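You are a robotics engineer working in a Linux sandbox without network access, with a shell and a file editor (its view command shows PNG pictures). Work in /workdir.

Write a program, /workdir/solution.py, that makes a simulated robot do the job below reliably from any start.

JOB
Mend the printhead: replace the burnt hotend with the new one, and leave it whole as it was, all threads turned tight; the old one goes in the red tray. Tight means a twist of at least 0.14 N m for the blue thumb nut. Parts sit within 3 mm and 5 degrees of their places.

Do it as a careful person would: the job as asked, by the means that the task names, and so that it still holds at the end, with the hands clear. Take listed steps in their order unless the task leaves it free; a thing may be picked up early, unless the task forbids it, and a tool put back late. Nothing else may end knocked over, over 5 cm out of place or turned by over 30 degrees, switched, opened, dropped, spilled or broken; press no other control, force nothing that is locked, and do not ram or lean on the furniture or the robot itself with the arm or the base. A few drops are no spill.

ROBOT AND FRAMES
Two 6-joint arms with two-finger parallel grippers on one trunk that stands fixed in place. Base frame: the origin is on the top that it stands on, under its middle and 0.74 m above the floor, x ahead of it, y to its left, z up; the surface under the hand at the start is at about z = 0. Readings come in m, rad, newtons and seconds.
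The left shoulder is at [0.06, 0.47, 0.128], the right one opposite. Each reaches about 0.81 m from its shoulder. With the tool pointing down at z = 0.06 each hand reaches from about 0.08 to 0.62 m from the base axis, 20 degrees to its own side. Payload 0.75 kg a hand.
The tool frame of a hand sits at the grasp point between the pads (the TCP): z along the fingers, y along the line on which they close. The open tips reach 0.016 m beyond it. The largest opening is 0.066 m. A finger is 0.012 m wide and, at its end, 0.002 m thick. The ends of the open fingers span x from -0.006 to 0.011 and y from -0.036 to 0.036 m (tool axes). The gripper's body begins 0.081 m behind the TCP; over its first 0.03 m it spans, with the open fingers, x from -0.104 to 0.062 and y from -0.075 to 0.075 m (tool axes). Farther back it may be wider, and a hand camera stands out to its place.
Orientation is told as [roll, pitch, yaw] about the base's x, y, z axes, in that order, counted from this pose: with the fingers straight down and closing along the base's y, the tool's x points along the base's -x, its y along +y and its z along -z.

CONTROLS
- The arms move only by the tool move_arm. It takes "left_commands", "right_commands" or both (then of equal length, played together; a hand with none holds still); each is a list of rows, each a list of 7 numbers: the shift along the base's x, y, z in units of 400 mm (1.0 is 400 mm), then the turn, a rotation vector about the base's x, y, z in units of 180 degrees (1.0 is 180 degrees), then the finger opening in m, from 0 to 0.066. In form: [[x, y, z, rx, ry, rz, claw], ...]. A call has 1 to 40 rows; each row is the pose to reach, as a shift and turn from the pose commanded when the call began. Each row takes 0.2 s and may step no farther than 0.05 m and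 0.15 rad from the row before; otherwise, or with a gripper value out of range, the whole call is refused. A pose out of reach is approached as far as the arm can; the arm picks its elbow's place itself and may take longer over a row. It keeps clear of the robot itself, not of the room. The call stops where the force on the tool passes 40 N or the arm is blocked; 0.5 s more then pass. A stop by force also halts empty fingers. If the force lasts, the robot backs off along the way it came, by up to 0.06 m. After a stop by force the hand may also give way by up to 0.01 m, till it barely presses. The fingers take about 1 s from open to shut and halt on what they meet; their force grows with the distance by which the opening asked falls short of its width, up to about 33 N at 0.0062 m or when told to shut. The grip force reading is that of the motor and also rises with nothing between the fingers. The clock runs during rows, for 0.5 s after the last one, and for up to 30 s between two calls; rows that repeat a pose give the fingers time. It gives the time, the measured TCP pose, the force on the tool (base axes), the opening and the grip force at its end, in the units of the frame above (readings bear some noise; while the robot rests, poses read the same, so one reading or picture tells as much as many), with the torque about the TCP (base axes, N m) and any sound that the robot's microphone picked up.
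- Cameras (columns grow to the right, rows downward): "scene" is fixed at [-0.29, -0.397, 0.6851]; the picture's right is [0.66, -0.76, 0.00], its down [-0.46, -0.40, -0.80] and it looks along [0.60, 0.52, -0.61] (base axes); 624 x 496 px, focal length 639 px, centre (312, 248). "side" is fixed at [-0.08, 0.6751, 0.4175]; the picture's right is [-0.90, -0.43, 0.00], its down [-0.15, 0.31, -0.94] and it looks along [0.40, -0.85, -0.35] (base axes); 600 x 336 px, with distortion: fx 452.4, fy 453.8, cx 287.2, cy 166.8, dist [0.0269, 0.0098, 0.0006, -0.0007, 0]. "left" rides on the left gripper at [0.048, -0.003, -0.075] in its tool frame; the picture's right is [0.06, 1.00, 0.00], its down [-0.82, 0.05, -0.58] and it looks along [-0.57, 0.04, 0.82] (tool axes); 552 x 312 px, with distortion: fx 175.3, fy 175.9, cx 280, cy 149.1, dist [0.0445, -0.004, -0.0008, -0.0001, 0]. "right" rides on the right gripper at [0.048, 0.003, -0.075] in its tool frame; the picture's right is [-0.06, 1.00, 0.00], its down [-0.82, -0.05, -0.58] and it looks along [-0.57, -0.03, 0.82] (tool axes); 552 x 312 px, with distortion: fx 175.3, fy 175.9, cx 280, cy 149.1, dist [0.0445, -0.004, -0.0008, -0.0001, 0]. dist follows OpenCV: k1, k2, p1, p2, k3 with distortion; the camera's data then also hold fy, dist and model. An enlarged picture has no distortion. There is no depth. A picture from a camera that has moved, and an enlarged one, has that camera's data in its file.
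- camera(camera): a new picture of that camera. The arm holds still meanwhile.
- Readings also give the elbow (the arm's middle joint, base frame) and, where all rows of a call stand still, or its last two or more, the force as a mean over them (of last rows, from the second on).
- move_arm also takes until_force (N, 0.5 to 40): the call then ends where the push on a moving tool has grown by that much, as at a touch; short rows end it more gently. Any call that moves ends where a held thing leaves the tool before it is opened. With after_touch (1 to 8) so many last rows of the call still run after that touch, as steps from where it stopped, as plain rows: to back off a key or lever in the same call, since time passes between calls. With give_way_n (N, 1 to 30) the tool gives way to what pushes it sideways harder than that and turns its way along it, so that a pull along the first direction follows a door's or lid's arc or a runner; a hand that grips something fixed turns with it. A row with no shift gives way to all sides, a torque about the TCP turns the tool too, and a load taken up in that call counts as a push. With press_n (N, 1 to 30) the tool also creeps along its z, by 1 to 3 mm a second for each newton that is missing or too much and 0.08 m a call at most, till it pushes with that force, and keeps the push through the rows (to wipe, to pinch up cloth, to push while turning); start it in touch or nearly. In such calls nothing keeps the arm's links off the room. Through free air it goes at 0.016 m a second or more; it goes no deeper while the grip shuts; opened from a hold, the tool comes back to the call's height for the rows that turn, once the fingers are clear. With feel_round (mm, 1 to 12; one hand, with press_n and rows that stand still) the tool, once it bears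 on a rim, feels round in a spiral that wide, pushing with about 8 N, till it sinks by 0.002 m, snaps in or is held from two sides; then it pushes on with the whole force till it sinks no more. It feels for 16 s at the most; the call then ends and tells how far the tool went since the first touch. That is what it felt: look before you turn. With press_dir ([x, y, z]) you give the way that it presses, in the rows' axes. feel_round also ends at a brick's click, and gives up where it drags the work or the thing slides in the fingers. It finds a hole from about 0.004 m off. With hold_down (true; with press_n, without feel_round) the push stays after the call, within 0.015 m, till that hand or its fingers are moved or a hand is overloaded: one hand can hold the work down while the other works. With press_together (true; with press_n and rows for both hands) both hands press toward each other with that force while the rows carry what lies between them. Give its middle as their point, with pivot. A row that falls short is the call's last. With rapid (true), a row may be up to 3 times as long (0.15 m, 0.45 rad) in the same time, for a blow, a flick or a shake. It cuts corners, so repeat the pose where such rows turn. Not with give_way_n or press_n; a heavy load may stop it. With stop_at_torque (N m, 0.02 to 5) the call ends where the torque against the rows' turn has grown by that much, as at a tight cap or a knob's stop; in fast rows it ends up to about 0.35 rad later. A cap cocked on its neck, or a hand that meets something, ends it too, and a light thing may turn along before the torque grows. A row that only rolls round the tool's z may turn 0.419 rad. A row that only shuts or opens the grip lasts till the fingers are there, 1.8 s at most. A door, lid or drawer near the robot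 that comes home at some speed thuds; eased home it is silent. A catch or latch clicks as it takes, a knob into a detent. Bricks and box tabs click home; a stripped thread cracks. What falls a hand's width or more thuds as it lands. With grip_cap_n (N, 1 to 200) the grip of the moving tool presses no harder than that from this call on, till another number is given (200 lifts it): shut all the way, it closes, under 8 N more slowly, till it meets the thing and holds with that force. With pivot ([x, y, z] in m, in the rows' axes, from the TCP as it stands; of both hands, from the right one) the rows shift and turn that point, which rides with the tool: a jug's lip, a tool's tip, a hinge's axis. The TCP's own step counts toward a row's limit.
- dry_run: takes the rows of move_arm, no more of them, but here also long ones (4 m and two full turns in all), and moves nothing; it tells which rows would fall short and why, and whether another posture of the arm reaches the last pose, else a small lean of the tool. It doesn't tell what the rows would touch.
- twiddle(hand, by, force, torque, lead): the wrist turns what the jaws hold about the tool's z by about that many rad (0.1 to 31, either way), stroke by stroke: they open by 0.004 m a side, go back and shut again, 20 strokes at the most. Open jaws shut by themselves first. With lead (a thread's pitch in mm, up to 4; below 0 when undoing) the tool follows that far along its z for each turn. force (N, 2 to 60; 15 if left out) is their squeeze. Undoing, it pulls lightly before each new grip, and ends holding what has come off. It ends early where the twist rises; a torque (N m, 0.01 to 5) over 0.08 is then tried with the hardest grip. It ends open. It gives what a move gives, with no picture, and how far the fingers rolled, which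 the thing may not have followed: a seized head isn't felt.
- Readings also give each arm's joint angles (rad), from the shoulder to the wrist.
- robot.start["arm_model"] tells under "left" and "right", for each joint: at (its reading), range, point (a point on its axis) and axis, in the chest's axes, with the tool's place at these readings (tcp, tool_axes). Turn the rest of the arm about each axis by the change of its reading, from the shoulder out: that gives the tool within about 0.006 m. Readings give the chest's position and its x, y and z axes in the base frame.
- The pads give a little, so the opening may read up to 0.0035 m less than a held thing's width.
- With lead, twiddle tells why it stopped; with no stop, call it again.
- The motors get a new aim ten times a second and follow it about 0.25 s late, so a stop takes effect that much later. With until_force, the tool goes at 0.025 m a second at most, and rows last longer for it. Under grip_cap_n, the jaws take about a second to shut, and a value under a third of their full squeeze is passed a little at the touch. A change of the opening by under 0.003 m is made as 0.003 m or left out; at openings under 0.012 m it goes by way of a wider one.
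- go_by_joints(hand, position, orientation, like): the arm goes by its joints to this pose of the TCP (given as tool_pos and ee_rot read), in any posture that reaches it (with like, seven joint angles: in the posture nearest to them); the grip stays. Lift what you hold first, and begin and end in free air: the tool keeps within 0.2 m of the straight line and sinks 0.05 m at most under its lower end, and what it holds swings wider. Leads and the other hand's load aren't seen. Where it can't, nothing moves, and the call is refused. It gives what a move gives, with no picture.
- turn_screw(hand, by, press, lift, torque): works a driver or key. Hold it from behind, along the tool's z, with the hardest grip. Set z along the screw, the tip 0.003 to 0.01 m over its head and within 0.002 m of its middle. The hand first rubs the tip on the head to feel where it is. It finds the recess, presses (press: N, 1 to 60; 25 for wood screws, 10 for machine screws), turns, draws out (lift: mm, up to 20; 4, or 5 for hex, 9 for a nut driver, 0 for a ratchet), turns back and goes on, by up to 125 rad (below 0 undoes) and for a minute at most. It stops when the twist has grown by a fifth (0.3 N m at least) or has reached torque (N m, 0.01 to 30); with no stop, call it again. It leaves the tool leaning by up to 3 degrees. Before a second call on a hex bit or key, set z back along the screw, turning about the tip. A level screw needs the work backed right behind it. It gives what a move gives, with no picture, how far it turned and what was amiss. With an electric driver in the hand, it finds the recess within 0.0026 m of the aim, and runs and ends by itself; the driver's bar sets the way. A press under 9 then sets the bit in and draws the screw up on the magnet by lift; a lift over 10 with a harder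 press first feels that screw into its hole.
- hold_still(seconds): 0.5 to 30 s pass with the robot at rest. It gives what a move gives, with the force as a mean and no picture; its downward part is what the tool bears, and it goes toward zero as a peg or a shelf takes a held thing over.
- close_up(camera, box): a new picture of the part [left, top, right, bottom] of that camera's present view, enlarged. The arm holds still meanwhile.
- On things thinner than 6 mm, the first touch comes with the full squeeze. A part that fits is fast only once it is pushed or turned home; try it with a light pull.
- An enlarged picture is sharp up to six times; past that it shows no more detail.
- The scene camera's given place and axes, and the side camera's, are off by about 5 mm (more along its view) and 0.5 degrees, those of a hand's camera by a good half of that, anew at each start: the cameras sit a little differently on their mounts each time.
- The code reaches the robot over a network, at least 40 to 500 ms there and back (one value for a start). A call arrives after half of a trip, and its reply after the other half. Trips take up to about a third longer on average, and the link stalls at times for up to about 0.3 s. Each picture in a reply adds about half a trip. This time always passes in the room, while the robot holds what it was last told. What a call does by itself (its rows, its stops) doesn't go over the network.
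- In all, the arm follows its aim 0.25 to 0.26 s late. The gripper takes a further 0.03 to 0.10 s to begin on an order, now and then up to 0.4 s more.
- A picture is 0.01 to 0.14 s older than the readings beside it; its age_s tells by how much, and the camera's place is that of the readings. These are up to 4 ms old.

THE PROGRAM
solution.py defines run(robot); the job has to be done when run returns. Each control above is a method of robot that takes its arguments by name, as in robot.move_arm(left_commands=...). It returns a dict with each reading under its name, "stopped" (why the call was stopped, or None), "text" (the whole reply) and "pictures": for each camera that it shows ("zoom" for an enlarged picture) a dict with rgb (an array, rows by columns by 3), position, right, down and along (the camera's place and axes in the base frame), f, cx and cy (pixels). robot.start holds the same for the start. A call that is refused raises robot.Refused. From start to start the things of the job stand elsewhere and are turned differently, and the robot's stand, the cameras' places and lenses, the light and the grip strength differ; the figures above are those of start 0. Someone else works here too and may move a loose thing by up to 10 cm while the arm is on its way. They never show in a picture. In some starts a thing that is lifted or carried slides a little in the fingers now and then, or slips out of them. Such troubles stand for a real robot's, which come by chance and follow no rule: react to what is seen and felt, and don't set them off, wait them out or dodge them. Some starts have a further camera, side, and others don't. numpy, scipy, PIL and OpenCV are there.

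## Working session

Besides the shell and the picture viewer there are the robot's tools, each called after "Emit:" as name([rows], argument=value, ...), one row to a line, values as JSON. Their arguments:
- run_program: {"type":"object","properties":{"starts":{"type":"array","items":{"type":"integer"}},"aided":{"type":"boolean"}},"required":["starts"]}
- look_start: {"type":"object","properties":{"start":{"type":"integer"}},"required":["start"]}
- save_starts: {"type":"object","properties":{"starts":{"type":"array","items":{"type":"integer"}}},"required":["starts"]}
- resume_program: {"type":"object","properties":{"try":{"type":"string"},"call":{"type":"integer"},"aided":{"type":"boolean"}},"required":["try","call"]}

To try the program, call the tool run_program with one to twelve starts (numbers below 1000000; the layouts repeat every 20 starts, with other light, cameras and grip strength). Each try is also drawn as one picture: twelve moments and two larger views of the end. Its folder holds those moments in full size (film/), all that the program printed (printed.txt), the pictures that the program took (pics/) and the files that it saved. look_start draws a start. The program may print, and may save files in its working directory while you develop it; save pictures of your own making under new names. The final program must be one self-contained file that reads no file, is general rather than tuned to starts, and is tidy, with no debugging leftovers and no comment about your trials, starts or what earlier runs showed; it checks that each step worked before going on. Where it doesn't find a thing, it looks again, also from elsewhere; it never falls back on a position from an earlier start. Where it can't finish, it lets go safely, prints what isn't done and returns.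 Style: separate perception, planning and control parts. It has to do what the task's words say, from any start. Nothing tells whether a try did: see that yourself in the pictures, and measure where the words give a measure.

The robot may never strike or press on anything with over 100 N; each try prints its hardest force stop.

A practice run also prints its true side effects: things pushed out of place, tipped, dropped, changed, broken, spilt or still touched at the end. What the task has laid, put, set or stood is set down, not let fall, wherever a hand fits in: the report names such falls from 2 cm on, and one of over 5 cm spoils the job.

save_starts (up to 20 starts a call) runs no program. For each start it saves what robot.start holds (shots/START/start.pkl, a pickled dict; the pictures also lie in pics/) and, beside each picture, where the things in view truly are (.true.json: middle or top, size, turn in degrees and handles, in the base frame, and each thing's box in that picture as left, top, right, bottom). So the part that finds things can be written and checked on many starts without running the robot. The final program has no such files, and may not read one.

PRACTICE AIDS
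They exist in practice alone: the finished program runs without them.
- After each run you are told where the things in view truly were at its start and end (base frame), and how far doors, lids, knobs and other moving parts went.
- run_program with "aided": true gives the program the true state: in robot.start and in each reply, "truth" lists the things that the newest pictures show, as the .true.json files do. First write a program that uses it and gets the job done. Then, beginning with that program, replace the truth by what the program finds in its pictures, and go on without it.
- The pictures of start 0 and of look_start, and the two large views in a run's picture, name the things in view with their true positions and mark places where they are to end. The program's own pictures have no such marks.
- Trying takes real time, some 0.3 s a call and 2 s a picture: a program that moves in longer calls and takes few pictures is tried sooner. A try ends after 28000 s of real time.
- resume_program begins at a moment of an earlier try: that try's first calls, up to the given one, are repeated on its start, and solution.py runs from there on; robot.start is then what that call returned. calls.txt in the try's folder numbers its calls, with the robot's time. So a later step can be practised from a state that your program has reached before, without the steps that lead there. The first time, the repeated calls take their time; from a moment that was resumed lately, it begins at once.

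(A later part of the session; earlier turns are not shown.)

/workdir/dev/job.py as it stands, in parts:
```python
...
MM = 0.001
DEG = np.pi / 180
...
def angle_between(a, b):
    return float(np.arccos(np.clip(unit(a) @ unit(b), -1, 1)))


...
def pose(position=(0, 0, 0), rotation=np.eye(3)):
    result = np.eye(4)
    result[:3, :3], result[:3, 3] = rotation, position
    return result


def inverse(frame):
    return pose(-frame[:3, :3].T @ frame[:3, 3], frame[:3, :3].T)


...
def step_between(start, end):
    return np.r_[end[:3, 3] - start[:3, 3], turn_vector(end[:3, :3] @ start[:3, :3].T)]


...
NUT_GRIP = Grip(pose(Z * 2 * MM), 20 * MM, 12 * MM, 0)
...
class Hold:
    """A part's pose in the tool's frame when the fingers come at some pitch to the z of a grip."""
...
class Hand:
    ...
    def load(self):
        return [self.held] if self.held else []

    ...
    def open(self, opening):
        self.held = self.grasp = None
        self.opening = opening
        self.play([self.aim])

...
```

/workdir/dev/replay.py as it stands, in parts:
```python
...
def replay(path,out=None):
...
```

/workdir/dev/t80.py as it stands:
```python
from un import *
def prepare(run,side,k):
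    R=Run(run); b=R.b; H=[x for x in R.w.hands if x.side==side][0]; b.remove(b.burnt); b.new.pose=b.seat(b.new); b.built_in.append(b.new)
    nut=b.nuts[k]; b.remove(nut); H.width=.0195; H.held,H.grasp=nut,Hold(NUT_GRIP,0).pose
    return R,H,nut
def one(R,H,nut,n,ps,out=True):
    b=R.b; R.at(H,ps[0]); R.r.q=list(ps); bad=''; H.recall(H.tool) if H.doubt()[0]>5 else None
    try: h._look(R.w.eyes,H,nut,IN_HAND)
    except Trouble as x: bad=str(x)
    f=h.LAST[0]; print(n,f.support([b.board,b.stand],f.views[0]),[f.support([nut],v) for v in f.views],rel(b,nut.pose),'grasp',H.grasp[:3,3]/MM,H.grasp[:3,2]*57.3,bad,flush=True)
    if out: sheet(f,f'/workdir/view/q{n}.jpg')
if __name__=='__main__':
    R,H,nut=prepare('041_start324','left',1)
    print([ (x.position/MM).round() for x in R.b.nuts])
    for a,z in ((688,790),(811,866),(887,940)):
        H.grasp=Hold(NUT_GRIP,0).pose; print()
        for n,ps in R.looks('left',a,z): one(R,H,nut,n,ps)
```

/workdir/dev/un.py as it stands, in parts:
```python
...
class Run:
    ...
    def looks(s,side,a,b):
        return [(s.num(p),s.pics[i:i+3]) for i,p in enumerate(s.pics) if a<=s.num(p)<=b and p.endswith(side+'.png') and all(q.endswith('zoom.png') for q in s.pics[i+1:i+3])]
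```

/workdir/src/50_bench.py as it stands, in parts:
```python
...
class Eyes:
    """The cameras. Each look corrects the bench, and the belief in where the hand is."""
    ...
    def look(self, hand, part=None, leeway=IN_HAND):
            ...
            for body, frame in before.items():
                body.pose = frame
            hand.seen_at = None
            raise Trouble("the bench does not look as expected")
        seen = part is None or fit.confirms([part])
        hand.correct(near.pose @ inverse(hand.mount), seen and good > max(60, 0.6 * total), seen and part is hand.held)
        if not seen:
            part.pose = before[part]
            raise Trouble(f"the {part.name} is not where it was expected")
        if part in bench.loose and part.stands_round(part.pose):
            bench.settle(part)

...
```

```bash
cd /workdir; cat runs/041_start324/printed.txt | cut -c1-250; cat dev/t81.py dev/t82.py; cat dev/stub.py; cat dev/ed.py; cat build.py
```

```text
Trouble: the thumb nut slid in the fingers.
Trouble: the thumb nut slid in the fingers.
Trouble: the thumb nut slid in the fingers.
Trouble: the thumb nut slid in the fingers.
Trouble: the thumb nut slid in the fingers.
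Trouble: the thumb nut slid in the fingers.
Trouble: the thumb nut slid in the fingers.
Trouble: neither hand can move the thumb nut.
Trouble: neither hand can move the thumb nut.
Trouble: neither hand can move the thumb nut.
Not done: screw a thumb nut tight
import h; from h import *
import glob
from multiprocessing import Pool
def one(path):
    try:
        blob,pics,truth=pickle.load(open(path,'rb')); h.CUR=None
        b,hands,cam,hand,part,leeway=h.loads(zlib.decompress(blob))
    except Exception as e: return None
    if part is None or part is not hand.held: return None
    g=hand.grasp; ask=np.degrees(np.arcsin(min(1,abs(g[1,2])))) if part.name!='fan cover' else np.degrees(np.arccos(np.abs(g[1,:3]).max()))
    T=[t for t in truth or [] if part.name.split()[-1] in t['name'] and part.name.split()[0] in t['name']]
    T=min(T,key=lambda t:np.linalg.norm(np.array(t['centre'])-part.position)) if T else None
    return path,part.name,ask,hand.width,np.degrees(np.arccos(np.clip(part.pose[2,2],-1,1))),T and T['tilt'],g[:3,3]/MM,np.degrees(np.arctan2(g[0,2],-g[2,2]))
if __name__=='__main__':
    paths=sorted(p for r in ('031','032','034','035','036','038','040') for p in glob.glob(f'/workdir/runs/{r}_*/looks/*.pkl')); print(len(paths))
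    with Pool(2) as Q: R=[r for r in Q.map(one,paths,50) if r]
    pickle.dump(R,open('/tmp/held.pkl','wb')); print(len(R))
    for r in R:
        if 7<r[2]<80: print(r[0].split('runs/')[1],r[1],'askew %.0f w %.1f tilt %.0f true %s'%(r[2],r[3]/MM,r[4],r[5]),r[6])
import re,glob,numpy as np
rows=[]
for f in sorted(glob.glob('/workdir/runs/0[234]*/log.txt')):
    run=f.split('/')[-2]
    if int(run[:3])<29: continue
    for l in open(f):
        m=re.search(r'^\s*(\d+).*thumb nut \[(.*)\] at \[(.*?)\] z\[(.*?)\] T\[(.*?)\] y(-?\d+) t(\d+) tool \[(.*?)\] w([\d.]+)',l)
        if m and 17<float(m[9])<22:
            z=np.array(m[4].split(),float); bt=np.degrees(np.arctan2(np.hypot(*z[:2]),z[2]))
            rows.append((run,int(m[1]),m[2],np.array(m[3].split(),float),bt,np.array(m[5].split(),float),int(m[7]),np.array(m[8].split(),float)))
print(len(rows))
last=None
for r in rows:
    if (3<r[6]<60 or 6<r[4]<60) and r[0][:3] not in('035','036'):
        print(r[0],r[1],r[2].replace(' ',''),'z %.0f believed %.0f true %d'%(r[3][2],r[4],r[6]),r[7])
print('stress')
for r in rows:
    if (abs(r[6]-r[4])>7) and r[0][:3] in('035','036'):
        print(r[0],r[1],r[2].replace(' ',''),'z %.0f believed %.0f true %d'%(r[3][2],r[4],r[6]),r[7])
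import sys; sys.path.insert(0,'/workdir/dev')
from h import *
run=guarded(lambda robot: whole(robot,most=20))
import os; os.chdir('/workdir')
import glob
def P(k): return glob.glob(f'/workdir/src/{k}*.py')[0] if k.isdigit() else k
def sub(k,a,b,n=1):
    path=P(k); s=open(path).read(); assert s.count(a)>=1,(path,a); open(path,'w').write(s.replace(a,b) if n==0 else s.replace(a,b,n))
def between(k,a,b,new):
    path=P(k); s=open(path).read(); i=s.index(a); j=s.index(b,i) if b else len(s); open(path,'w').write(s[:i]+new+s[j:])
import glob,sys
text=''.join(open(f).read() for f in sorted(glob.glob('/workdir/src/*.py')))
open('/workdir/dev/job.py','w').write(text)
if 'final' in sys.argv: open('/workdir/solution.py','w').write(text)
compile(text,'job','exec'); print(len(text.splitlines()),'lines')
```

```bash
cd /workdir/dev; export OMP_NUM_THREADS=1 OPENBLAS_NUM_THREADS=1
cat > t83.py <<'E'
from t80 import *
_m=Eyes._match
def m(self,part,guesses,leeway,views,scene,*a,**k):
    r=_m(self,part,guesses,leeway,views,scene,*a,**k)
    if len(guesses)>=5:
        g=inverse(part.pose@inverse(HH[0].grasp))@r.pose
        print('     stage',len(guesses),r.good,r.total,'%.2f'%r.share,'merit %.0f'%r.merit,g[:3,3]/MM,g[:3,2]*57.3)
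    return r
Eyes._match=m
HH=[]
R,H,nut=prepare('041_start324','left',1); HH.append(H)
for a,z in ((688,790),(811,866),(887,940)):
    H.grasp=Hold(NUT_GRIP,0).pose; print()
    for n,ps in R.looks('left',a,z): one(R,H,nut,n,ps,False)
E
time python3 t83.py 2>&1 | cut -c1-190; python3 -c "
import pickle,collections
R=pickle.load(open('/tmp/held.pkl','rb')); print(len(R),collections.Counter((r[0].split('runs/')[1][:3],r[1]) for r in R))"
```

```text
     stage 5 80 94 0.85 merit 38 [ 2.6  0.  12.6] [ -0.1   0.2 -57.3]
688 (45, 46) [(77, 93), (0, 0)] [ 64.9 184.6  23.5] z[ 0.8 -0.8 57.3] grasp [ 2.6  0.  12.8] [ -0.2   0.  -57.3] 
     stage 5 86 93 0.92 merit 44 [ 2.5  0.  12.6] [ -0.3   0.1 -57.3]
692 (190, 206) [(82, 92), (0, 0)] [  1.4  40.  131.4] z[-1.   0.2 57.3] grasp [ 2.5  0.  12.8] [ -0.4   0.  -57.3] 
     stage 5 79 90 0.88 merit 38 [ 2.5  0.1 13.7] [ -0.2  -0.  -57.3]
697 (282, 301) [(78, 90), (0, 0)] [  0.4  39.6 110.4] z[-0.8 -0.3 57.3] grasp [ 2.5  0.1 13.7] [ -0.1  -0.  -57.3] 
     stage 5 76 91 0.84 merit 35 [ 2.4  0.  16.4] [  0.3   0.  -57.3]
701 (250, 271) [(77, 92), (0, 0)] [ -0.3  38.5 102.2] z[ 0.2 -0.4 57.3] grasp [ 2.5  0.1 16. ] [  0.7  -0.  -57.3] 
     stage 5 72 92 0.78 merit 31 [ 2.3  0.  16.5] [  0.8   0.2 -57.3]
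707 (252, 271) [(72, 95), (0, 0)] [  1.2  38.8 106.8] z[-0.6 -0.5 57.3] grasp [ 2.4  0.1 16.1] [  1.2  -0.  -57.3] 
     stage 5 72 96 0.75 merit 29 [ 2.3  0.1 16.7] [  1.1   0.1 -57.3]
     stage 39 83 110 0.75 merit 34 [-0.7  0.1 17.3] [ 23.2  -0.  -52.4]
     stage 15 83 107 0.78 merit 35 [-2.   1.5 21.8] [  6.5 -29.1 -48.9]
711 (328, 349) [(70, 97), (0, 0)] [  1.   41.1 132.4] z[-0.  -0.8 57.3] grasp [ 2.3  0.1 16.2] [  1.2  -0.  -57.3] 
     stage 5 109 127 0.86 merit 52 [ 2.5  0.3 16.2] [  1.5   0.6 -57.3]
723 (151, 224) [(87, 97), (24, 24)] [ -4.9 109.   70.3] z[16.1 18.4 51.8] grasp [ 3.1  0.2 15. ] [  2.3  -0.  -57.3] 
     stage 5 114 119 0.96 merit 60 [ 3.3  0.  14.4] [  1.9  -0.3 -57.3]
727 (271, 339) [(88, 95), (21, 21)] [ -5.8 109.5 130.6] z[17.5 18.1 51.5] grasp [ 3.3  0.1 14.6] [  1.8  -0.  -57.3] 
     stage 5 79 91 0.87 merit 38 [ 3.2  0.  14.7] [  1.6  -0.  -57.3]
740 (213, 230) [(76, 91), (0, 0)] [ -1.3  39.  133.2] z[ 1.6 -1.1 57.3] grasp [ 3.2  0.  14.6] [  1.5  -0.  -57.3] 
     stage 5 65 89 0.73 merit 25 [ 3.2  0.  15.1] [  1.5  -0.  -57.3]
     stage 39 74 89 0.83 merit 34 [-1.1 -0.  14.8] [ 43.6  -0.  -37.2]
745 (289, 309) [(48, 93), (0, 0)] [ -1.6  44.  105.9] z[  9.1 -43.3  36.4] grasp [-0.9 -0.  18.6] [ 43.8  -0.  -37. ] 
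     stage 5 65 103 0.63 merit 19 [-4.6  0.1 24.6] [ 43.9   0.1 -36.8]
     stage 39 81 105 0.77 merit 34 [-2.1  0.  20.4] [ 26.4   0.  -50.9]
     stage 15 76 106 0.72 merit 28 [-3.4  0.1 22.6] [ 36.9  15.4 -41.1]
749 (342, 359) [(69, 91), (0, 0)] [ -2.3  46.6 125.4] z[  5.5 -26.7  50.4] grasp [-2.1  0.3 21.1] [ 26.3  -0.  -50.9] 
     stage 5 106 130 0.82 merit 48 [ 1.   0.2 16.6] [ 26.   -0.7 -51.1]
761 (185, 237) [(76, 95), (29, 35)] [ -3.7 105.9  70.4] z[ 3.2  3.6 57.1] grasp [ 1.3  0.  16.2] [ 25.3  -0.  -51.4] 
     stage 5 101 119 0.85 merit 47 [ 1.  -0.2 16.7] [ 25.4   0.1 -51.4]
765 (281, 352) [(78, 90), (28, 33)] [ -5.4 106.8 128.5] z[ 3.8  3.7 57.1] grasp [ 1.3  0.  16.2] [ 25.   -0.  -51.6] 
     stage 5 101 120 0.84 merit 47 [ 1.5  0.  15.8] [ 24.9  -0.6 -51.6]
777 (148, 204) [(75, 92), (28, 30)] [ -5.9 108.6  60.4] z[ 0.9  1.2 57.3] grasp [ 1.6  0.  16. ] [ 24.2  -0.  -51.9] 
     stage 5 112 120 0.93 merit 58 [ 1.3  0.2 16.3] [ 23.6  -0.9 -52.2]
782 (144, 166) [(83, 91), (30, 30)] [ -4.3 107.8  11.9] z[ 0.6  0.8 57.3] grasp [ 1.5  0.  16.1] [ 23.4  -0.  -52.3] 
     stage 5 116 120 0.97 merit 62 [ 0.8 -0.1 17.2] [ 22.4   0.2 -52.7]
786 (139, 162) [(88, 89), (30, 30)] [ -4.8 107.5   8.1] z[ 1.7  1.9 57.2] grasp [ 1.3  0.  16.3] [ 21.8  -0.  -53. ] 

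     stage 5 73 92 0.79 merit 32 [ 2.7 -0.  12.2] [  0.1   0.2 -57.3]
811 (130, 144) [(73, 92), (0, 0)] [ -9.9 107.7  23.4] z[ 2.1  0.3 57.3] grasp [ 2.6  0.  12.3] [  0.2   0.  -57.3] 
     stage 5 77 91 0.85 merit 36 [ 2.4 -0.  15. ] [  0.1   0.1 -57.3]
816 (205, 222) [(76, 90), (0, 0)] [ -2.   40.1 130. ] z[-0.  -0.7 57.3] grasp [ 2.4  0.  14.9] [  0.2   0.  -57.3] 
     stage 5 75 94 0.80 merit 33 [ 2.4  0.  18.8] [  0.3  -0.  -57.3]
821 (256, 277) [(73, 94), (0, 0)] [  1.   37.8 106.1] z[-0.9 -0.5 57.3] grasp [ 2.3  0.  18.8] [  0.4   0.  -57.3] 
     stage 5 81 100 0.81 merit 36 [ 2.2  0.  19.2] [  0.2   0.1 -57.3]
825 (327, 348) [(79, 100), (0, 0)] [  0.4  39.6 126. ] z[-0.6 -0.7 57.3] grasp [ 2.2  0.  19.1] [  0.3   0.  -57.3] 
     stage 5 69 100 0.69 merit 24 [ 2.1  0.1 19.3] [  0.3  -0.  -57.3]
     stage 39 84 110 0.76 merit 34 [-3.3  0.1 25.4] [ 28.2   0.  -49.9]
     stage 15 81 106 0.76 merit 33 [ 0.   1.5 22. ] [  0.5 -23.7 -52.1]
837 (250, 267) [(68, 91), (0, 0)] [ -0.5  42.8 127.3] z[ -7. -27.  50.] grasp [-3.3  0.2 25.3] [ 28.4  -0.  -49.8] 
     stage 5 69 95 0.73 merit 26 [-3.3  0.3 25.2] [ 28.6   0.2 -49.6]
     stage 39 89 111 0.80 merit 39 [-3.7  0.2 25.8] [ 29.8   0.  -49. ]
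841 (246, 266) [(85, 112), (0, 0)] [ -0.4  43.  127. ] z[ -7.2 -27.6  49.7] grasp [-3.6  0.2 25.8] [ 29.   -0.  -49.4] 
     stage 5 118 141 0.84 merit 55 [ 0.1 -0.2 20.2] [ 27.6   0.3 -50.2]
853 (188, 248) [(79, 98), (38, 42)] [ -7.2 108.   63.2] z[-6.5 -3.5 56.8] grasp [ 0.8  0.  19.6] [ 25.8  -0.  -51.1] 
     stage 5 125 136 0.92 merit 64 [ 0.6  0.2 19.9] [ 24.8  -0.4 -51.7]
858 (155, 212) [(88, 94), (39, 43)] [ -6.5 106.7  12.6] z[-3.5 -1.6 57.2] grasp [ 0.8  0.  19.7] [ 23.9  -0.  -52.1] 
     stage 5 127 135 0.94 merit 66 [ 0.4 -0.3 20.7] [ 22.6   0.7 -52.6]
862 (142, 196) [(90, 94), (39, 40)] [ -6.3 107.    8. ] z[-1.9 -0.9 57.3] grasp [ 0.8  0.1 19.7] [ 22.1  -0.  -52.9] 

     stage 5 81 94 0.86 merit 39 [ 2.6  0.2 12.3] [  0.3  -0.2 -57.3]
887 (131, 178) [(81, 94), (0, 0)] [-12.4 107.2  22. ] z[ 5.3  1.9 57. ] grasp [ 2.6  0.1 12. ] [  0.7  -0.  -57.3] 
     stage 5 74 94 0.79 merit 32 [ 2.4  0.  12.8] [  0.7   0.  -57.3]
892 (212, 237) [(70, 93), (0, 0)] [ -1.6  40.4 132.5] z[-0.3 -0.6 57.3] grasp [ 2.4  0.  12.4] [  0.8   0.  -57.3] 
     stage 5 67 94 0.71 merit 25 [ 2.2 -0.1 13.2] [  0.9   0.4 -57.3]
     stage 39 82 98 0.84 merit 38 [-0.7  0.2 16.9] [ -2.6   0.  -57.2]
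897 (249, 268) [(80, 96), (0, 0)] [ -0.7  39.6 108.1] z[-2.6  3.4 57.1] grasp [-0.7  0.3 17.1] [ -2.8  -0.  -57.2] 
     stage 5 82 98 0.84 merit 38 [-0.9  0.2 17.4] [ -3.    0.  -57.2]
901 (310, 344) [(81, 99), (0, 0)] [ -1.2  41.3 126.3] z[-2.3  3.4 57.2] grasp [-1.   0.3 17.4] [ -3.2   0.  -57.2] 
     stage 5 84 97 0.87 merit 40 [-1.   0.3 17.4] [ -3.3  -0.  -57.2]
913 (331, 353) [(83, 98), (0, 0)] [ -1.3  43.9 131.4] z[-2.1  3.5 57.2] grasp [-1.   0.3 17.5] [ -3.5  -0.  -57.2] 
     stage 5 82 98 0.84 merit 38 [-1.2  0.3 17.8] [ -3.7   0.  -57.2]
925 (330, 353) [(80, 99), (0, 0)] [ -1.3  44.1 131.5] z[-2.2  3.9 57.1] grasp [-1.2  0.3 17.7] [ -3.8  -0.  -57.2] 
     stage 5 80 99 0.81 merit 35 [-1.   0.3 17.5] [ -4.1   0.  -57.2]
937 (331, 351) [(81, 100), (0, 0)] [ -1.3  44.3 132.5] z[-2.3  4.4 57.1] grasp [-1.   0.3 17.5] [ -4.3  -0.  -57.1] 
2618 Counter({('036', 'thumb nut'): 281, ('034', 'thumb nut'): 240, ('035', 'thumb nut'): 219, ('032', 'thumb nut'): 171, ('031', 'thumb nut'): 151, ('035', 'new hotend'): 148, ('036', 'new hotend'): 142, ('035', 'fan cover'): 134, ('034', 'new hotend'): 131, ('032', 'new hotend'): 126, ('036', 'fan cover'): 120, ('034', 'fan cover'): 115, ('031', 'new hotend'): 113, ('032', 'fan cover'): 79, ('031', 'fan cover'): 77, ('040', 'new hotend'): 76, ('038', 'thumb nut'): 52, ('034', 'burnt hotend'): 40, ('035', 'burnt hotend'): 40, ('031', 'burnt hotend'): 34, ('036', 'burnt hotend'): 34, ('038', 'new hotend'): 34, ('032', 'burnt hotend'): 32, ('038', 'fan cover'): 21, ('038', 'burnt hotend'): 8})
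real	0m45.049s
user	0m44.843s
sys	0m0.196s
```

```bash
cd /workdir/dev; export OMP_NUM_THREADS=1 OPENBLAS_NUM_THREADS=1
cat > t84.py <<'E'
import pickle,re,os,collections,numpy as np
R=pickle.load(open('/tmp/held.pkl','rb')); logs={}
out=[]
for r in R:
    d=os.path.dirname(os.path.dirname(r[0])); n=int(os.path.basename(r[0])[:4])
    if d not in logs: logs[d]={int(l.split()[0]):l for l in open(d+'/log.txt') if ' look ' in l and l.split()[0].isdigit()}
    l=logs[d].get(n)
    if l: out.append((float(l.split('cpu')[-1]),r[0],r[1]))
c=np.array([o[0] for o in out]); print(len(c),np.histogram(c,[0,.4,.6,.8,1,1.2,1.5,2,3,5,50]))
slow=[o for o in out if o[0]>1.15]; print(collections.Counter(o[2] for o in slow)); pickle.dump(slow,open('/tmp/slow.pkl','wb'))
E
python3 t84.py
```

```text
2618 (array([  0,  23, 790, 858, 516, 338,  40,   0,  28,  25]), array([ 0. ,  0.4,  0.6,  0.8,  1. ,  1.2,  1.5,  2. ,  3. ,  5. , 50. ]))
Counter({'fan cover': 240, 'thumb nut': 125, 'new hotend': 54, 'burnt hotend': 12})
```

```bash
cd /workdir/dev; export OMP_NUM_THREADS=1 OPENBLAS_NUM_THREADS=1
cat > t85.py <<'E'
from replay import *
from multiprocessing import Pool
_m=Eyes._match; ST=[]
def m(self,part,guesses,leeway,views,scene,*a,**k):
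    r=_m(self,part,guesses,leeway,views,scene,*a,**k)
    if len(guesses)>=5:
        s=step_between(part.pose,r.pose)
        ST.append(f"{r.good}/{r.total}={r.share:.2f} m{r.merit:.0f} d{np.linalg.norm(s[:3])/MM:.0f}/{np.linalg.norm(s[3:])/DEG:.0f} t{angle_between(r.pose[:3,2],Z)/DEG:.0f}")
    return r
Eyes._match=m
def one(p):
    ST.clear()
    try: msg,f=replay(p)
    except Exception as x: return p+' EXC '+repr(x)
    return msg+'\n       '+'  |  '.join(ST)
if __name__=='__main__':
    P=[o[1] for o in pickle.load(open('/tmp/slow.pkl','rb')) if o[0]>2.5]
    with Pool(2) as Q:
        for s in Q.imap(one,P): print(s,flush=True)
E
time python3 t85.py 2>&1 | sed -e 's/corr [0-9.]* | //' -e 's/ z\[[^]]*\]//' -e 's/is not where it was expected/NOT/' | cut -c1-170
```

```text
031_start10/0235 (138, 203) fan cover [(305, 317), (249, 270)] [-150.6 -128.7 60.4] T[-150 -129 60] y-60 t1 1.2s 
       554/586=0.95 m290 d0/0 t1
031_start14/0292 (273, 292) new hotend [(128, 134), (0, 0)] [-54.9 185.8 29.4] T[-55 186 30] y136 t88 4.4s 
       29/126=0.23 m-28 d0/1 t90  |  7/26=0.27 m-5 d39/83 t173  |  123/126=0.98 m66 d7/26 t88
031_start14/0296 (323, 419) new hotend [(3, 107), (0, 56)] [-61.5 182.2 151. ] T[-57 189 174] y136 t88 4.7s the new hotend NOT
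       29/146=0.20 m-37 d6/2 t159  |  37/160=0.23 m-35 d13/18 t177  |  42/132=0.32 m-17 d9/22 t154
031_start14/0300 (314, 414) new hotend [(7, 109), (0, 25)] [-61.4 181.9 154.2] T[-58 190 178] y136 t88 4.6s the new hotend NOT
       28/138=0.20 m-34 d2/2 t160  |  8/101=0.08 m-37 d22/48 t113  |  47/140=0.34 m-16 d4/9 t159
031_start14/0304 (311, 410) new hotend [(11, 111), (0, 26)] [-62.1 183.5 154.3] T[-58 191 178] y135 t88 4.2s the new hotend NOT
       27/136=0.20 m-34 d2/1 t160  |  19/123=0.15 m-36 d11/17 t144  |  43/131=0.33 m-16 d9/22 t153
031_start14/0308 (310, 408) new hotend [(4, 107), (0, 23)] [-62.8 184. 153.8] T[-59 192 178] y135 t88 4.8s the new hotend NOT
       43/134=0.32 m-17 d6/7 t162  |  18/124=0.15 m-38 d11/17 t144  |  45/136=0.33 m-16 d10/21 t154
031_start14/0312 (314, 407) new hotend [(13, 104), (0, 39)] [-63.1 185.1 153.4] T[-59 192 177] y135 t88 4.3s the new hotend NOT
       31/143=0.22 m-33 d10/3 t158  |  33/152=0.22 m-35 d10/18 t178  |  42/135=0.31 m-19 d9/21 t154
031_start14/0316 (312, 406) new hotend [(4, 108), (0, 24)] [-63.6 185.9 153.3] T[-60 193 177] y135 t88 4.8s the new hotend NOT
       43/131=0.33 m-16 d6/7 t161  |  35/150=0.23 m-32 d10/18 t178  |  46/136=0.34 m-15 d3/8 t159
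031_start14/0320 (316, 406) new hotend [(3, 109), (0, 24)] [-63.8 186.5 153.2] T[-60 194 177] y135 t88 4.6s the new hotend NOT
       39/132=0.30 m-20 d6/7 t161  |  37/149=0.25 m-30 d10/17 t177  |  48/136=0.35 m-13 d5/8 t159
031_start14/0324 (311, 407) new hotend [(2, 107), (0, 23)] [-64.3 187.2 152.8] T[-60 194 176] y134 t88 4.4s the new hotend NOT
       36/132=0.27 m-23 d6/6 t161  |  38/145=0.26 m-27 d10/16 t176  |  44/132=0.33 m-15 d10/25 t143
031_start14/0328 (311, 395) new hotend [(3, 107), (0, 23)] [-65. 187.6 152.3] T[-61 195 176] y134 t89 4.1s the new hotend NOT
       38/130=0.29 m-20 d6/6 t161  |  36/144=0.25 m-29 d10/16 t176  |  47/128=0.37 m-11 d3/8 t159
031_start14/0332 (312, 393) new hotend [(1, 110), (0, 22)] [-65.1 189.1 152.5] T[-61 196 176] y134 t89 5.0s the new hotend NOT
       34/133=0.26 m-26 d6/6 t161  |  37/148=0.25 m-30 d10/15 t175  |  45/131=0.34 m-14 d9/20 t156
031_start14/0336 (310, 396) new hotend [(3, 111), (0, 24)] [-65.3 189.2 153.1] T[-61 196 177] y134 t89 4.3s the new hotend NOT
       40/135=0.30 m-21 d6/6 t161  |  31/141=0.22 m-32 d9/16 t176  |  44/134=0.33 m-16 d8/20 t155
031_start14/0340 (299, 390) new hotend [(3, 110), (0, 22)] [-65.7 189.7 152.8] T[-61 197 176] y133 t89 4.4s the new hotend NOT
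       42/130=0.32 m-16 d6/6 t161  |  36/142=0.25 m-28 d8/16 t177  |  47/131=0.36 m-12 d10/24 t145
031_start14/0344 (308, 388) new hotend [(2, 111), (0, 24)] [-65.7 190.5 152.6] T[-62 197 176] y133 t89 4.9s the new hotend NOT
       39/137=0.28 m-23 d6/6 t161  |  37/146=0.25 m-29 d8/16 t176  |  42/136=0.31 m-19 d5/6 t160
031_start14/0348 (300, 382) new hotend [(2, 116), (0, 24)] [-66.7 191.6 152.1] T[-62 198 176] y133 t89 4.4s the new hotend NOT
       43/140=0.31 m-20 d2/5 t161  |  37/145=0.26 m-28 d10/15 t175  |  46/134=0.34 m-14 d4/7 t158
031_start16/0265 (35, 71) fan cover [(313, 319), (253, 268)] [-160.6 -147.8 55.5] T[-160 -149 54] y-29 t0 1.2s 
       561/582=0.96 m299 d0/0 t0
032_start106/0095 (115, 121) thumb nut [(89, 95), (0, 0)] [41.2 -106.4 63.2] T[41 -106 63] y-49 t3 1.0s 
       90/94=0.96 m48 d0/0 t1
032_start106/0100 (91, 94) thumb nut [(88, 92), (0, 0)] [41.6 -107.6 13.1] T[42 -107 12] y-49 t3 0.8s 
       88/92=0.96 m47 d0/0 t1
032_start106/0104 (79, 80) thumb nut [(89, 94), (0, 0)] [43.4 -108.6 8.1] T[43 -107 7] y-48 t1 0.8s 
       89/94=0.95 m47 d0/0 t0
032_start106/0496 (108, 111) thumb nut [(92, 95), (0, 0)] [42.4 -108.1 23.9] T[43 -107 23] y-48 t0 0.7s 
       92/96=0.96 m49 d1/0 t0
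032_start114/0756 (156, 171) thumb nut [(87, 97), (22, 22)] [40.9 111.6 24. ] T[42 111 24] y-73 t1 3.5s 
       88/136=0.65 m27 d7/3 t94  |  104/115=0.90 m52 d1/88 t4
034_start118/0217 (257, 275) thumb nut [(72, 93), (0, 0)] [68. 107.8 59.6] T[68 107 58] y-47 t1 4.2s 
       73/94=0.78 m31 d0/1 t1  |  81/105=0.77 m34 d0/17 t17  |  82/103=0.80 m36 d2/13 t13
035_start121/0642 (15, 120) thumb nut [(7, 62), (0, 0)] [65.4 201. 60. ] T[93 223 71] y-174 t88 4.3s the bench does not look as expected
       29/56=0.52 m4 d5/0 t88  |  35/62=0.56 m7 d5/72 t158  |  30/60=0.50 m3 d1/15 t94
035_start121/0647 (16, 40) thumb nut [(24, 32), (0, 0)] [58.3 195.8 2.4] T[94 225 26] y-173 t89 4.2s 
       15/36=0.42 m-1 d0/0 t86  |  25/33=0.76 m10 d4/75 t160  |  12/36=0.33 m-4 d1/14 t89
035_start121/0651 (2, 37) thumb nut [(14, 22), (0, 0)] [56.8 186.4 133.2] T[85 230 156] y-172 t88 4.0s 
       15/22=0.68 m5 d1/17 t172  |  15/20=0.75 m6 d1/17 t174  |  16/21=0.76 m7 d2/1 t164
035_start121/0663 (3, 33) thumb nut [(16, 21), (0, 0)] [59.2 185.8 134.9] T[85 230 159] y-172 t88 3.9s 
       14/22=0.64 m4 d1/17 t173  |  15/20=0.75 m6 d1/17 t174  |  17/21=0.81 m8 d3/1 t163
035_start121/0675 (19, 161) thumb nut [(7, 101), (0, 0)] [17.7 204.9 63.4] T[58 230 84] y161 t94 4.5s the bench does not look as expected
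       52/91=0.57 m11 d0/17 t171  |  50/90=0.56 m10 d0/17 t172  |  67/82=0.82 m30 d4/35 t169
035_start121/0680 (35, 96) thumb nut [(50, 59), (0, 0)] [18.7 192.4 23.3] T[59 227 35] y161 t95 4.7s 
       53/73=0.73 m20 d0/16 t164  |  47/55=0.85 m22 d1/18 t169  |  51/58=0.88 m25 d4/45 t137
035_start121/0684 (20, 63) thumb nut [(54, 75), (0, 0)] [17.9 203.3 3.8] T[58 240 19] y169 t109 4.4s 
       64/110=0.58 m14 d1/16 t175  |  57/98=0.58 m13 d1/17 t173  |  54/70=0.77 m22 d2/37 t154
035_start132/0537 (328, 342) new hotend [(114, 125), (0, 0)] [0.4 -20.9 116.7] T[0 -21 116] y-178 t60 4.0s 
       13/93=0.14 m-29 d7/1 t2  |  126/129=0.98 m68 d23/59 t58
035_start133/0574 (76, 83) thumb nut [(74, 101), (18, 27)] [10.4 -133.9 26.1] T[11 -134 29] y-159 t133 4.5s 
       54/107=0.50 m6 d2/0 t1  |  93/129=0.72 m35 d4/81 t80  |  85/127=0.67 m28 d2/25 t25
035_start133/0658 (60, 94) thumb nut [(69, 106), (22, 32)] [97.4 -39.4 23. ] T[98 -38 24] y30 t90 4.9s 
       74/131=0.56 m15 d1/1 t3  |  96/143=0.67 m32 d3/89 t90  |  91/139=0.65 m28 d1/26 t24
035_start133/0705 (45, 48) thumb nut [(73, 97), (3, 3)] [79.1 -169.1 16.8] T[80 -169 16] y-90 t90 4.7s 
       77/101=0.76 m32 d0/1 t91  |  84/105=0.80 m37 d2/6 t96  |  83/104=0.80 m36 d0/5 t89
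035_start133/0709 (38, 39) thumb nut [(74, 96), (4, 4)] [78.5 -168.3 10.5] T[80 -168 10] y-89 t90 4.4s 
       78/101=0.77 m33 d0/0 t91  |  84/106=0.79 m36 d1/5 t95  |  84/107=0.79 m36 d1/8 t87
035_start133/0734 (17, 18) thumb nut [(19, 37), (15, 15)] [79.8 -168.5 28.4] T[80 -168 29] y-90 t90 4.6s 
       31/51=0.61 m8 d3/0 t91  |  31/50=0.62 m8 d4/90 t1  |  26/43=0.60 m7 d0/2 t92
035_start139/0344 (127, 129) new hotend [(51, 52), (120, 120)] [-137.6 49.2 15.6] T[-137 48 17] y43 t90 4.9s 
       57/185=0.31 m-26 d10/8 t89  |  68/131=0.52 m9 d14/76 t166  |  143/183=0.78 m61 d5/21 t90
036_start121/0585 (290, 296) thumb nut [(63, 79), (35, 40)] [-36.6 80.8 27.1] T[-37 83 28] y-101 t165 3.5s 
       72/116=0.62 m20 d1/1 t1  |  97/116=0.84 m45 d3/22 t22
036_start121/0599 (341, 358) thumb nut [(70, 93), (33, 58)] [-7.4 108.7 129.7] T[-8 108 132] y46 t177 3.6s 
       108/151=0.72 m40 d2/1 t3  |  123/150=0.82 m56 d1/7 t3
036_start121/0620 (344, 361) thumb nut [(69, 92), (29, 55)] [-6.6 108.3 131.6] T[-7 108 134] y46 t177 3.7s 
       112/149=0.75 m45 d2/1 t3  |  120/147=0.82 m54 d1/5 t2
036_start121/0637 (151, 161) thumb nut [(77, 98), (37, 49)] [-4.8 108.7 13.6] T[-5 108 17] y47 t178 4.3s 
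       112/146=0.77 m46 d1/0 t1  |  120/148=0.81 m53 d1/7 t7  |  119/154=0.77 m50 d1/17 t17
036_start121/0641 (124, 135) thumb nut [(74, 99), (35, 48)] [-4.8 107.5 3.2] T[-5 108 7] y47 t178 4.3s 
       109/145=0.75 m44 d0/1 t1  |  104/129=0.81 m46 d0/10 t10  |  107/143=0.75 m43 d0/1 t0
036_start121/0666 (131, 144) thumb nut [(72, 95), (32, 45)] [-5.7 109.5 21.1] T[-6 109 24] y47 t179 4.3s 
       104/140=0.74 m41 d1/1 t4  |  114/147=0.78 m48 d1/6 t9  |  113/147=0.77 m47 d1/9 t9
036_start121/0670 (98, 124) thumb nut [(74, 95), (35, 45)] [-3.9 114.4 57.4] T[-5 114 61] y61 t162 4.9s 
       109/141=0.77 m46 d0/18 t17  |  110/144=0.76 m45 d1/17 t17  |  118/154=0.77 m49 d1/38 t38
036_start124/0616 (161, 161) thumb nut [(91, 115), (6, 7)] [43.9 -92. 17. ] T[42 -92 17] y-58 t159 3.3s 
       92/135=0.68 m31 d1/2 t90  |  97/123=0.79 m42 d3/43 t132
036_start124/0620 (64, 66) thumb nut [(60, 90), (28, 41)] [69.7 -174.9 49.8] T[69 -172 52] y-157 t157 4.8s 
       91/133=0.68 m31 d1/22 t92  |  96/137=0.70 m34 d3/90 t178  |  100/139=0.72 m37 d1/12 t94
036_start124/0832 (222, 235) thumb nut [(82, 94), (26, 31)] [-0.2 -37.3 96.9] T[0 -37 101] y114 t177 3.4s 
       95/126=0.75 m38 d2/1 t2  |  108/127=0.85 m51 d0/12 t10
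036_start125/0101 (270, 310) thumb nut [(3, 35), (0, 0)] [82. -16.5 139.7] T[0 38 96] y-90 t0 4.0s the thumb nut NOT
       10/46=0.22 m-11 d5/0 t2  |  13/32=0.41 m-1 d2/58 t58  |  9/38=0.24 m-8 d5/0 t2
036_start125/0426 (350, 471) new hotend [(83, 87), (67, 67)] [0.2 -0.4 72. ] T[0 1 71] y36 t0 5.0s 
       117/160=0.73 m45 d4/1 t0  |  122/159=0.77 m50 d4/3 t2  |  123/165=0.75 m49 d4/3 t1
036_start128/0484 (84, 86) fan cover [(103, 145), (27, 27)] [55.3 227.9 30.9] T[54 228 31] y180 t180 6.7s 
       145/197=0.74 m56 d1/1 t179  |  144/198=0.73 m55 d0/0 t179  |  144/198=0.73 m55 d0/0 t179
036_start138/0517 (48, 51) burnt hotend [(64, 88), (34, 39)] [-15.4 -206.4 15.2] T[-15 -206 15] y75 t91 5.1s 
       96/130=0.74 m38 d1/1 t89  |  101/131=0.77 m42 d1/1 t89  |  95/129=0.74 m37 d1/1 t89
036_start138/0945 (275, 290) thumb nut [(65, 90), (29, 30)] [-1. 38.9 128.1] T[-1 39 128] y112 t0 4.4s 
       92/118=0.78 m39 d2/1 t1  |  94/118=0.80 m41 d2/2 t0  |  105/130=0.81 m46 d2/16 t16
038_start303/0198 (349, 381) thumb nut [(75, 95), (23, 27)] [-0.8 40. 130.4] T[-1 40 129] y109 t0 4.0s 
       88/120=0.73 m34 d3/1 t1  |  97/122=0.80 m42 d3/19 t19
real	1m48.819s
user	3m34.359s
sys	0m0.222s
```

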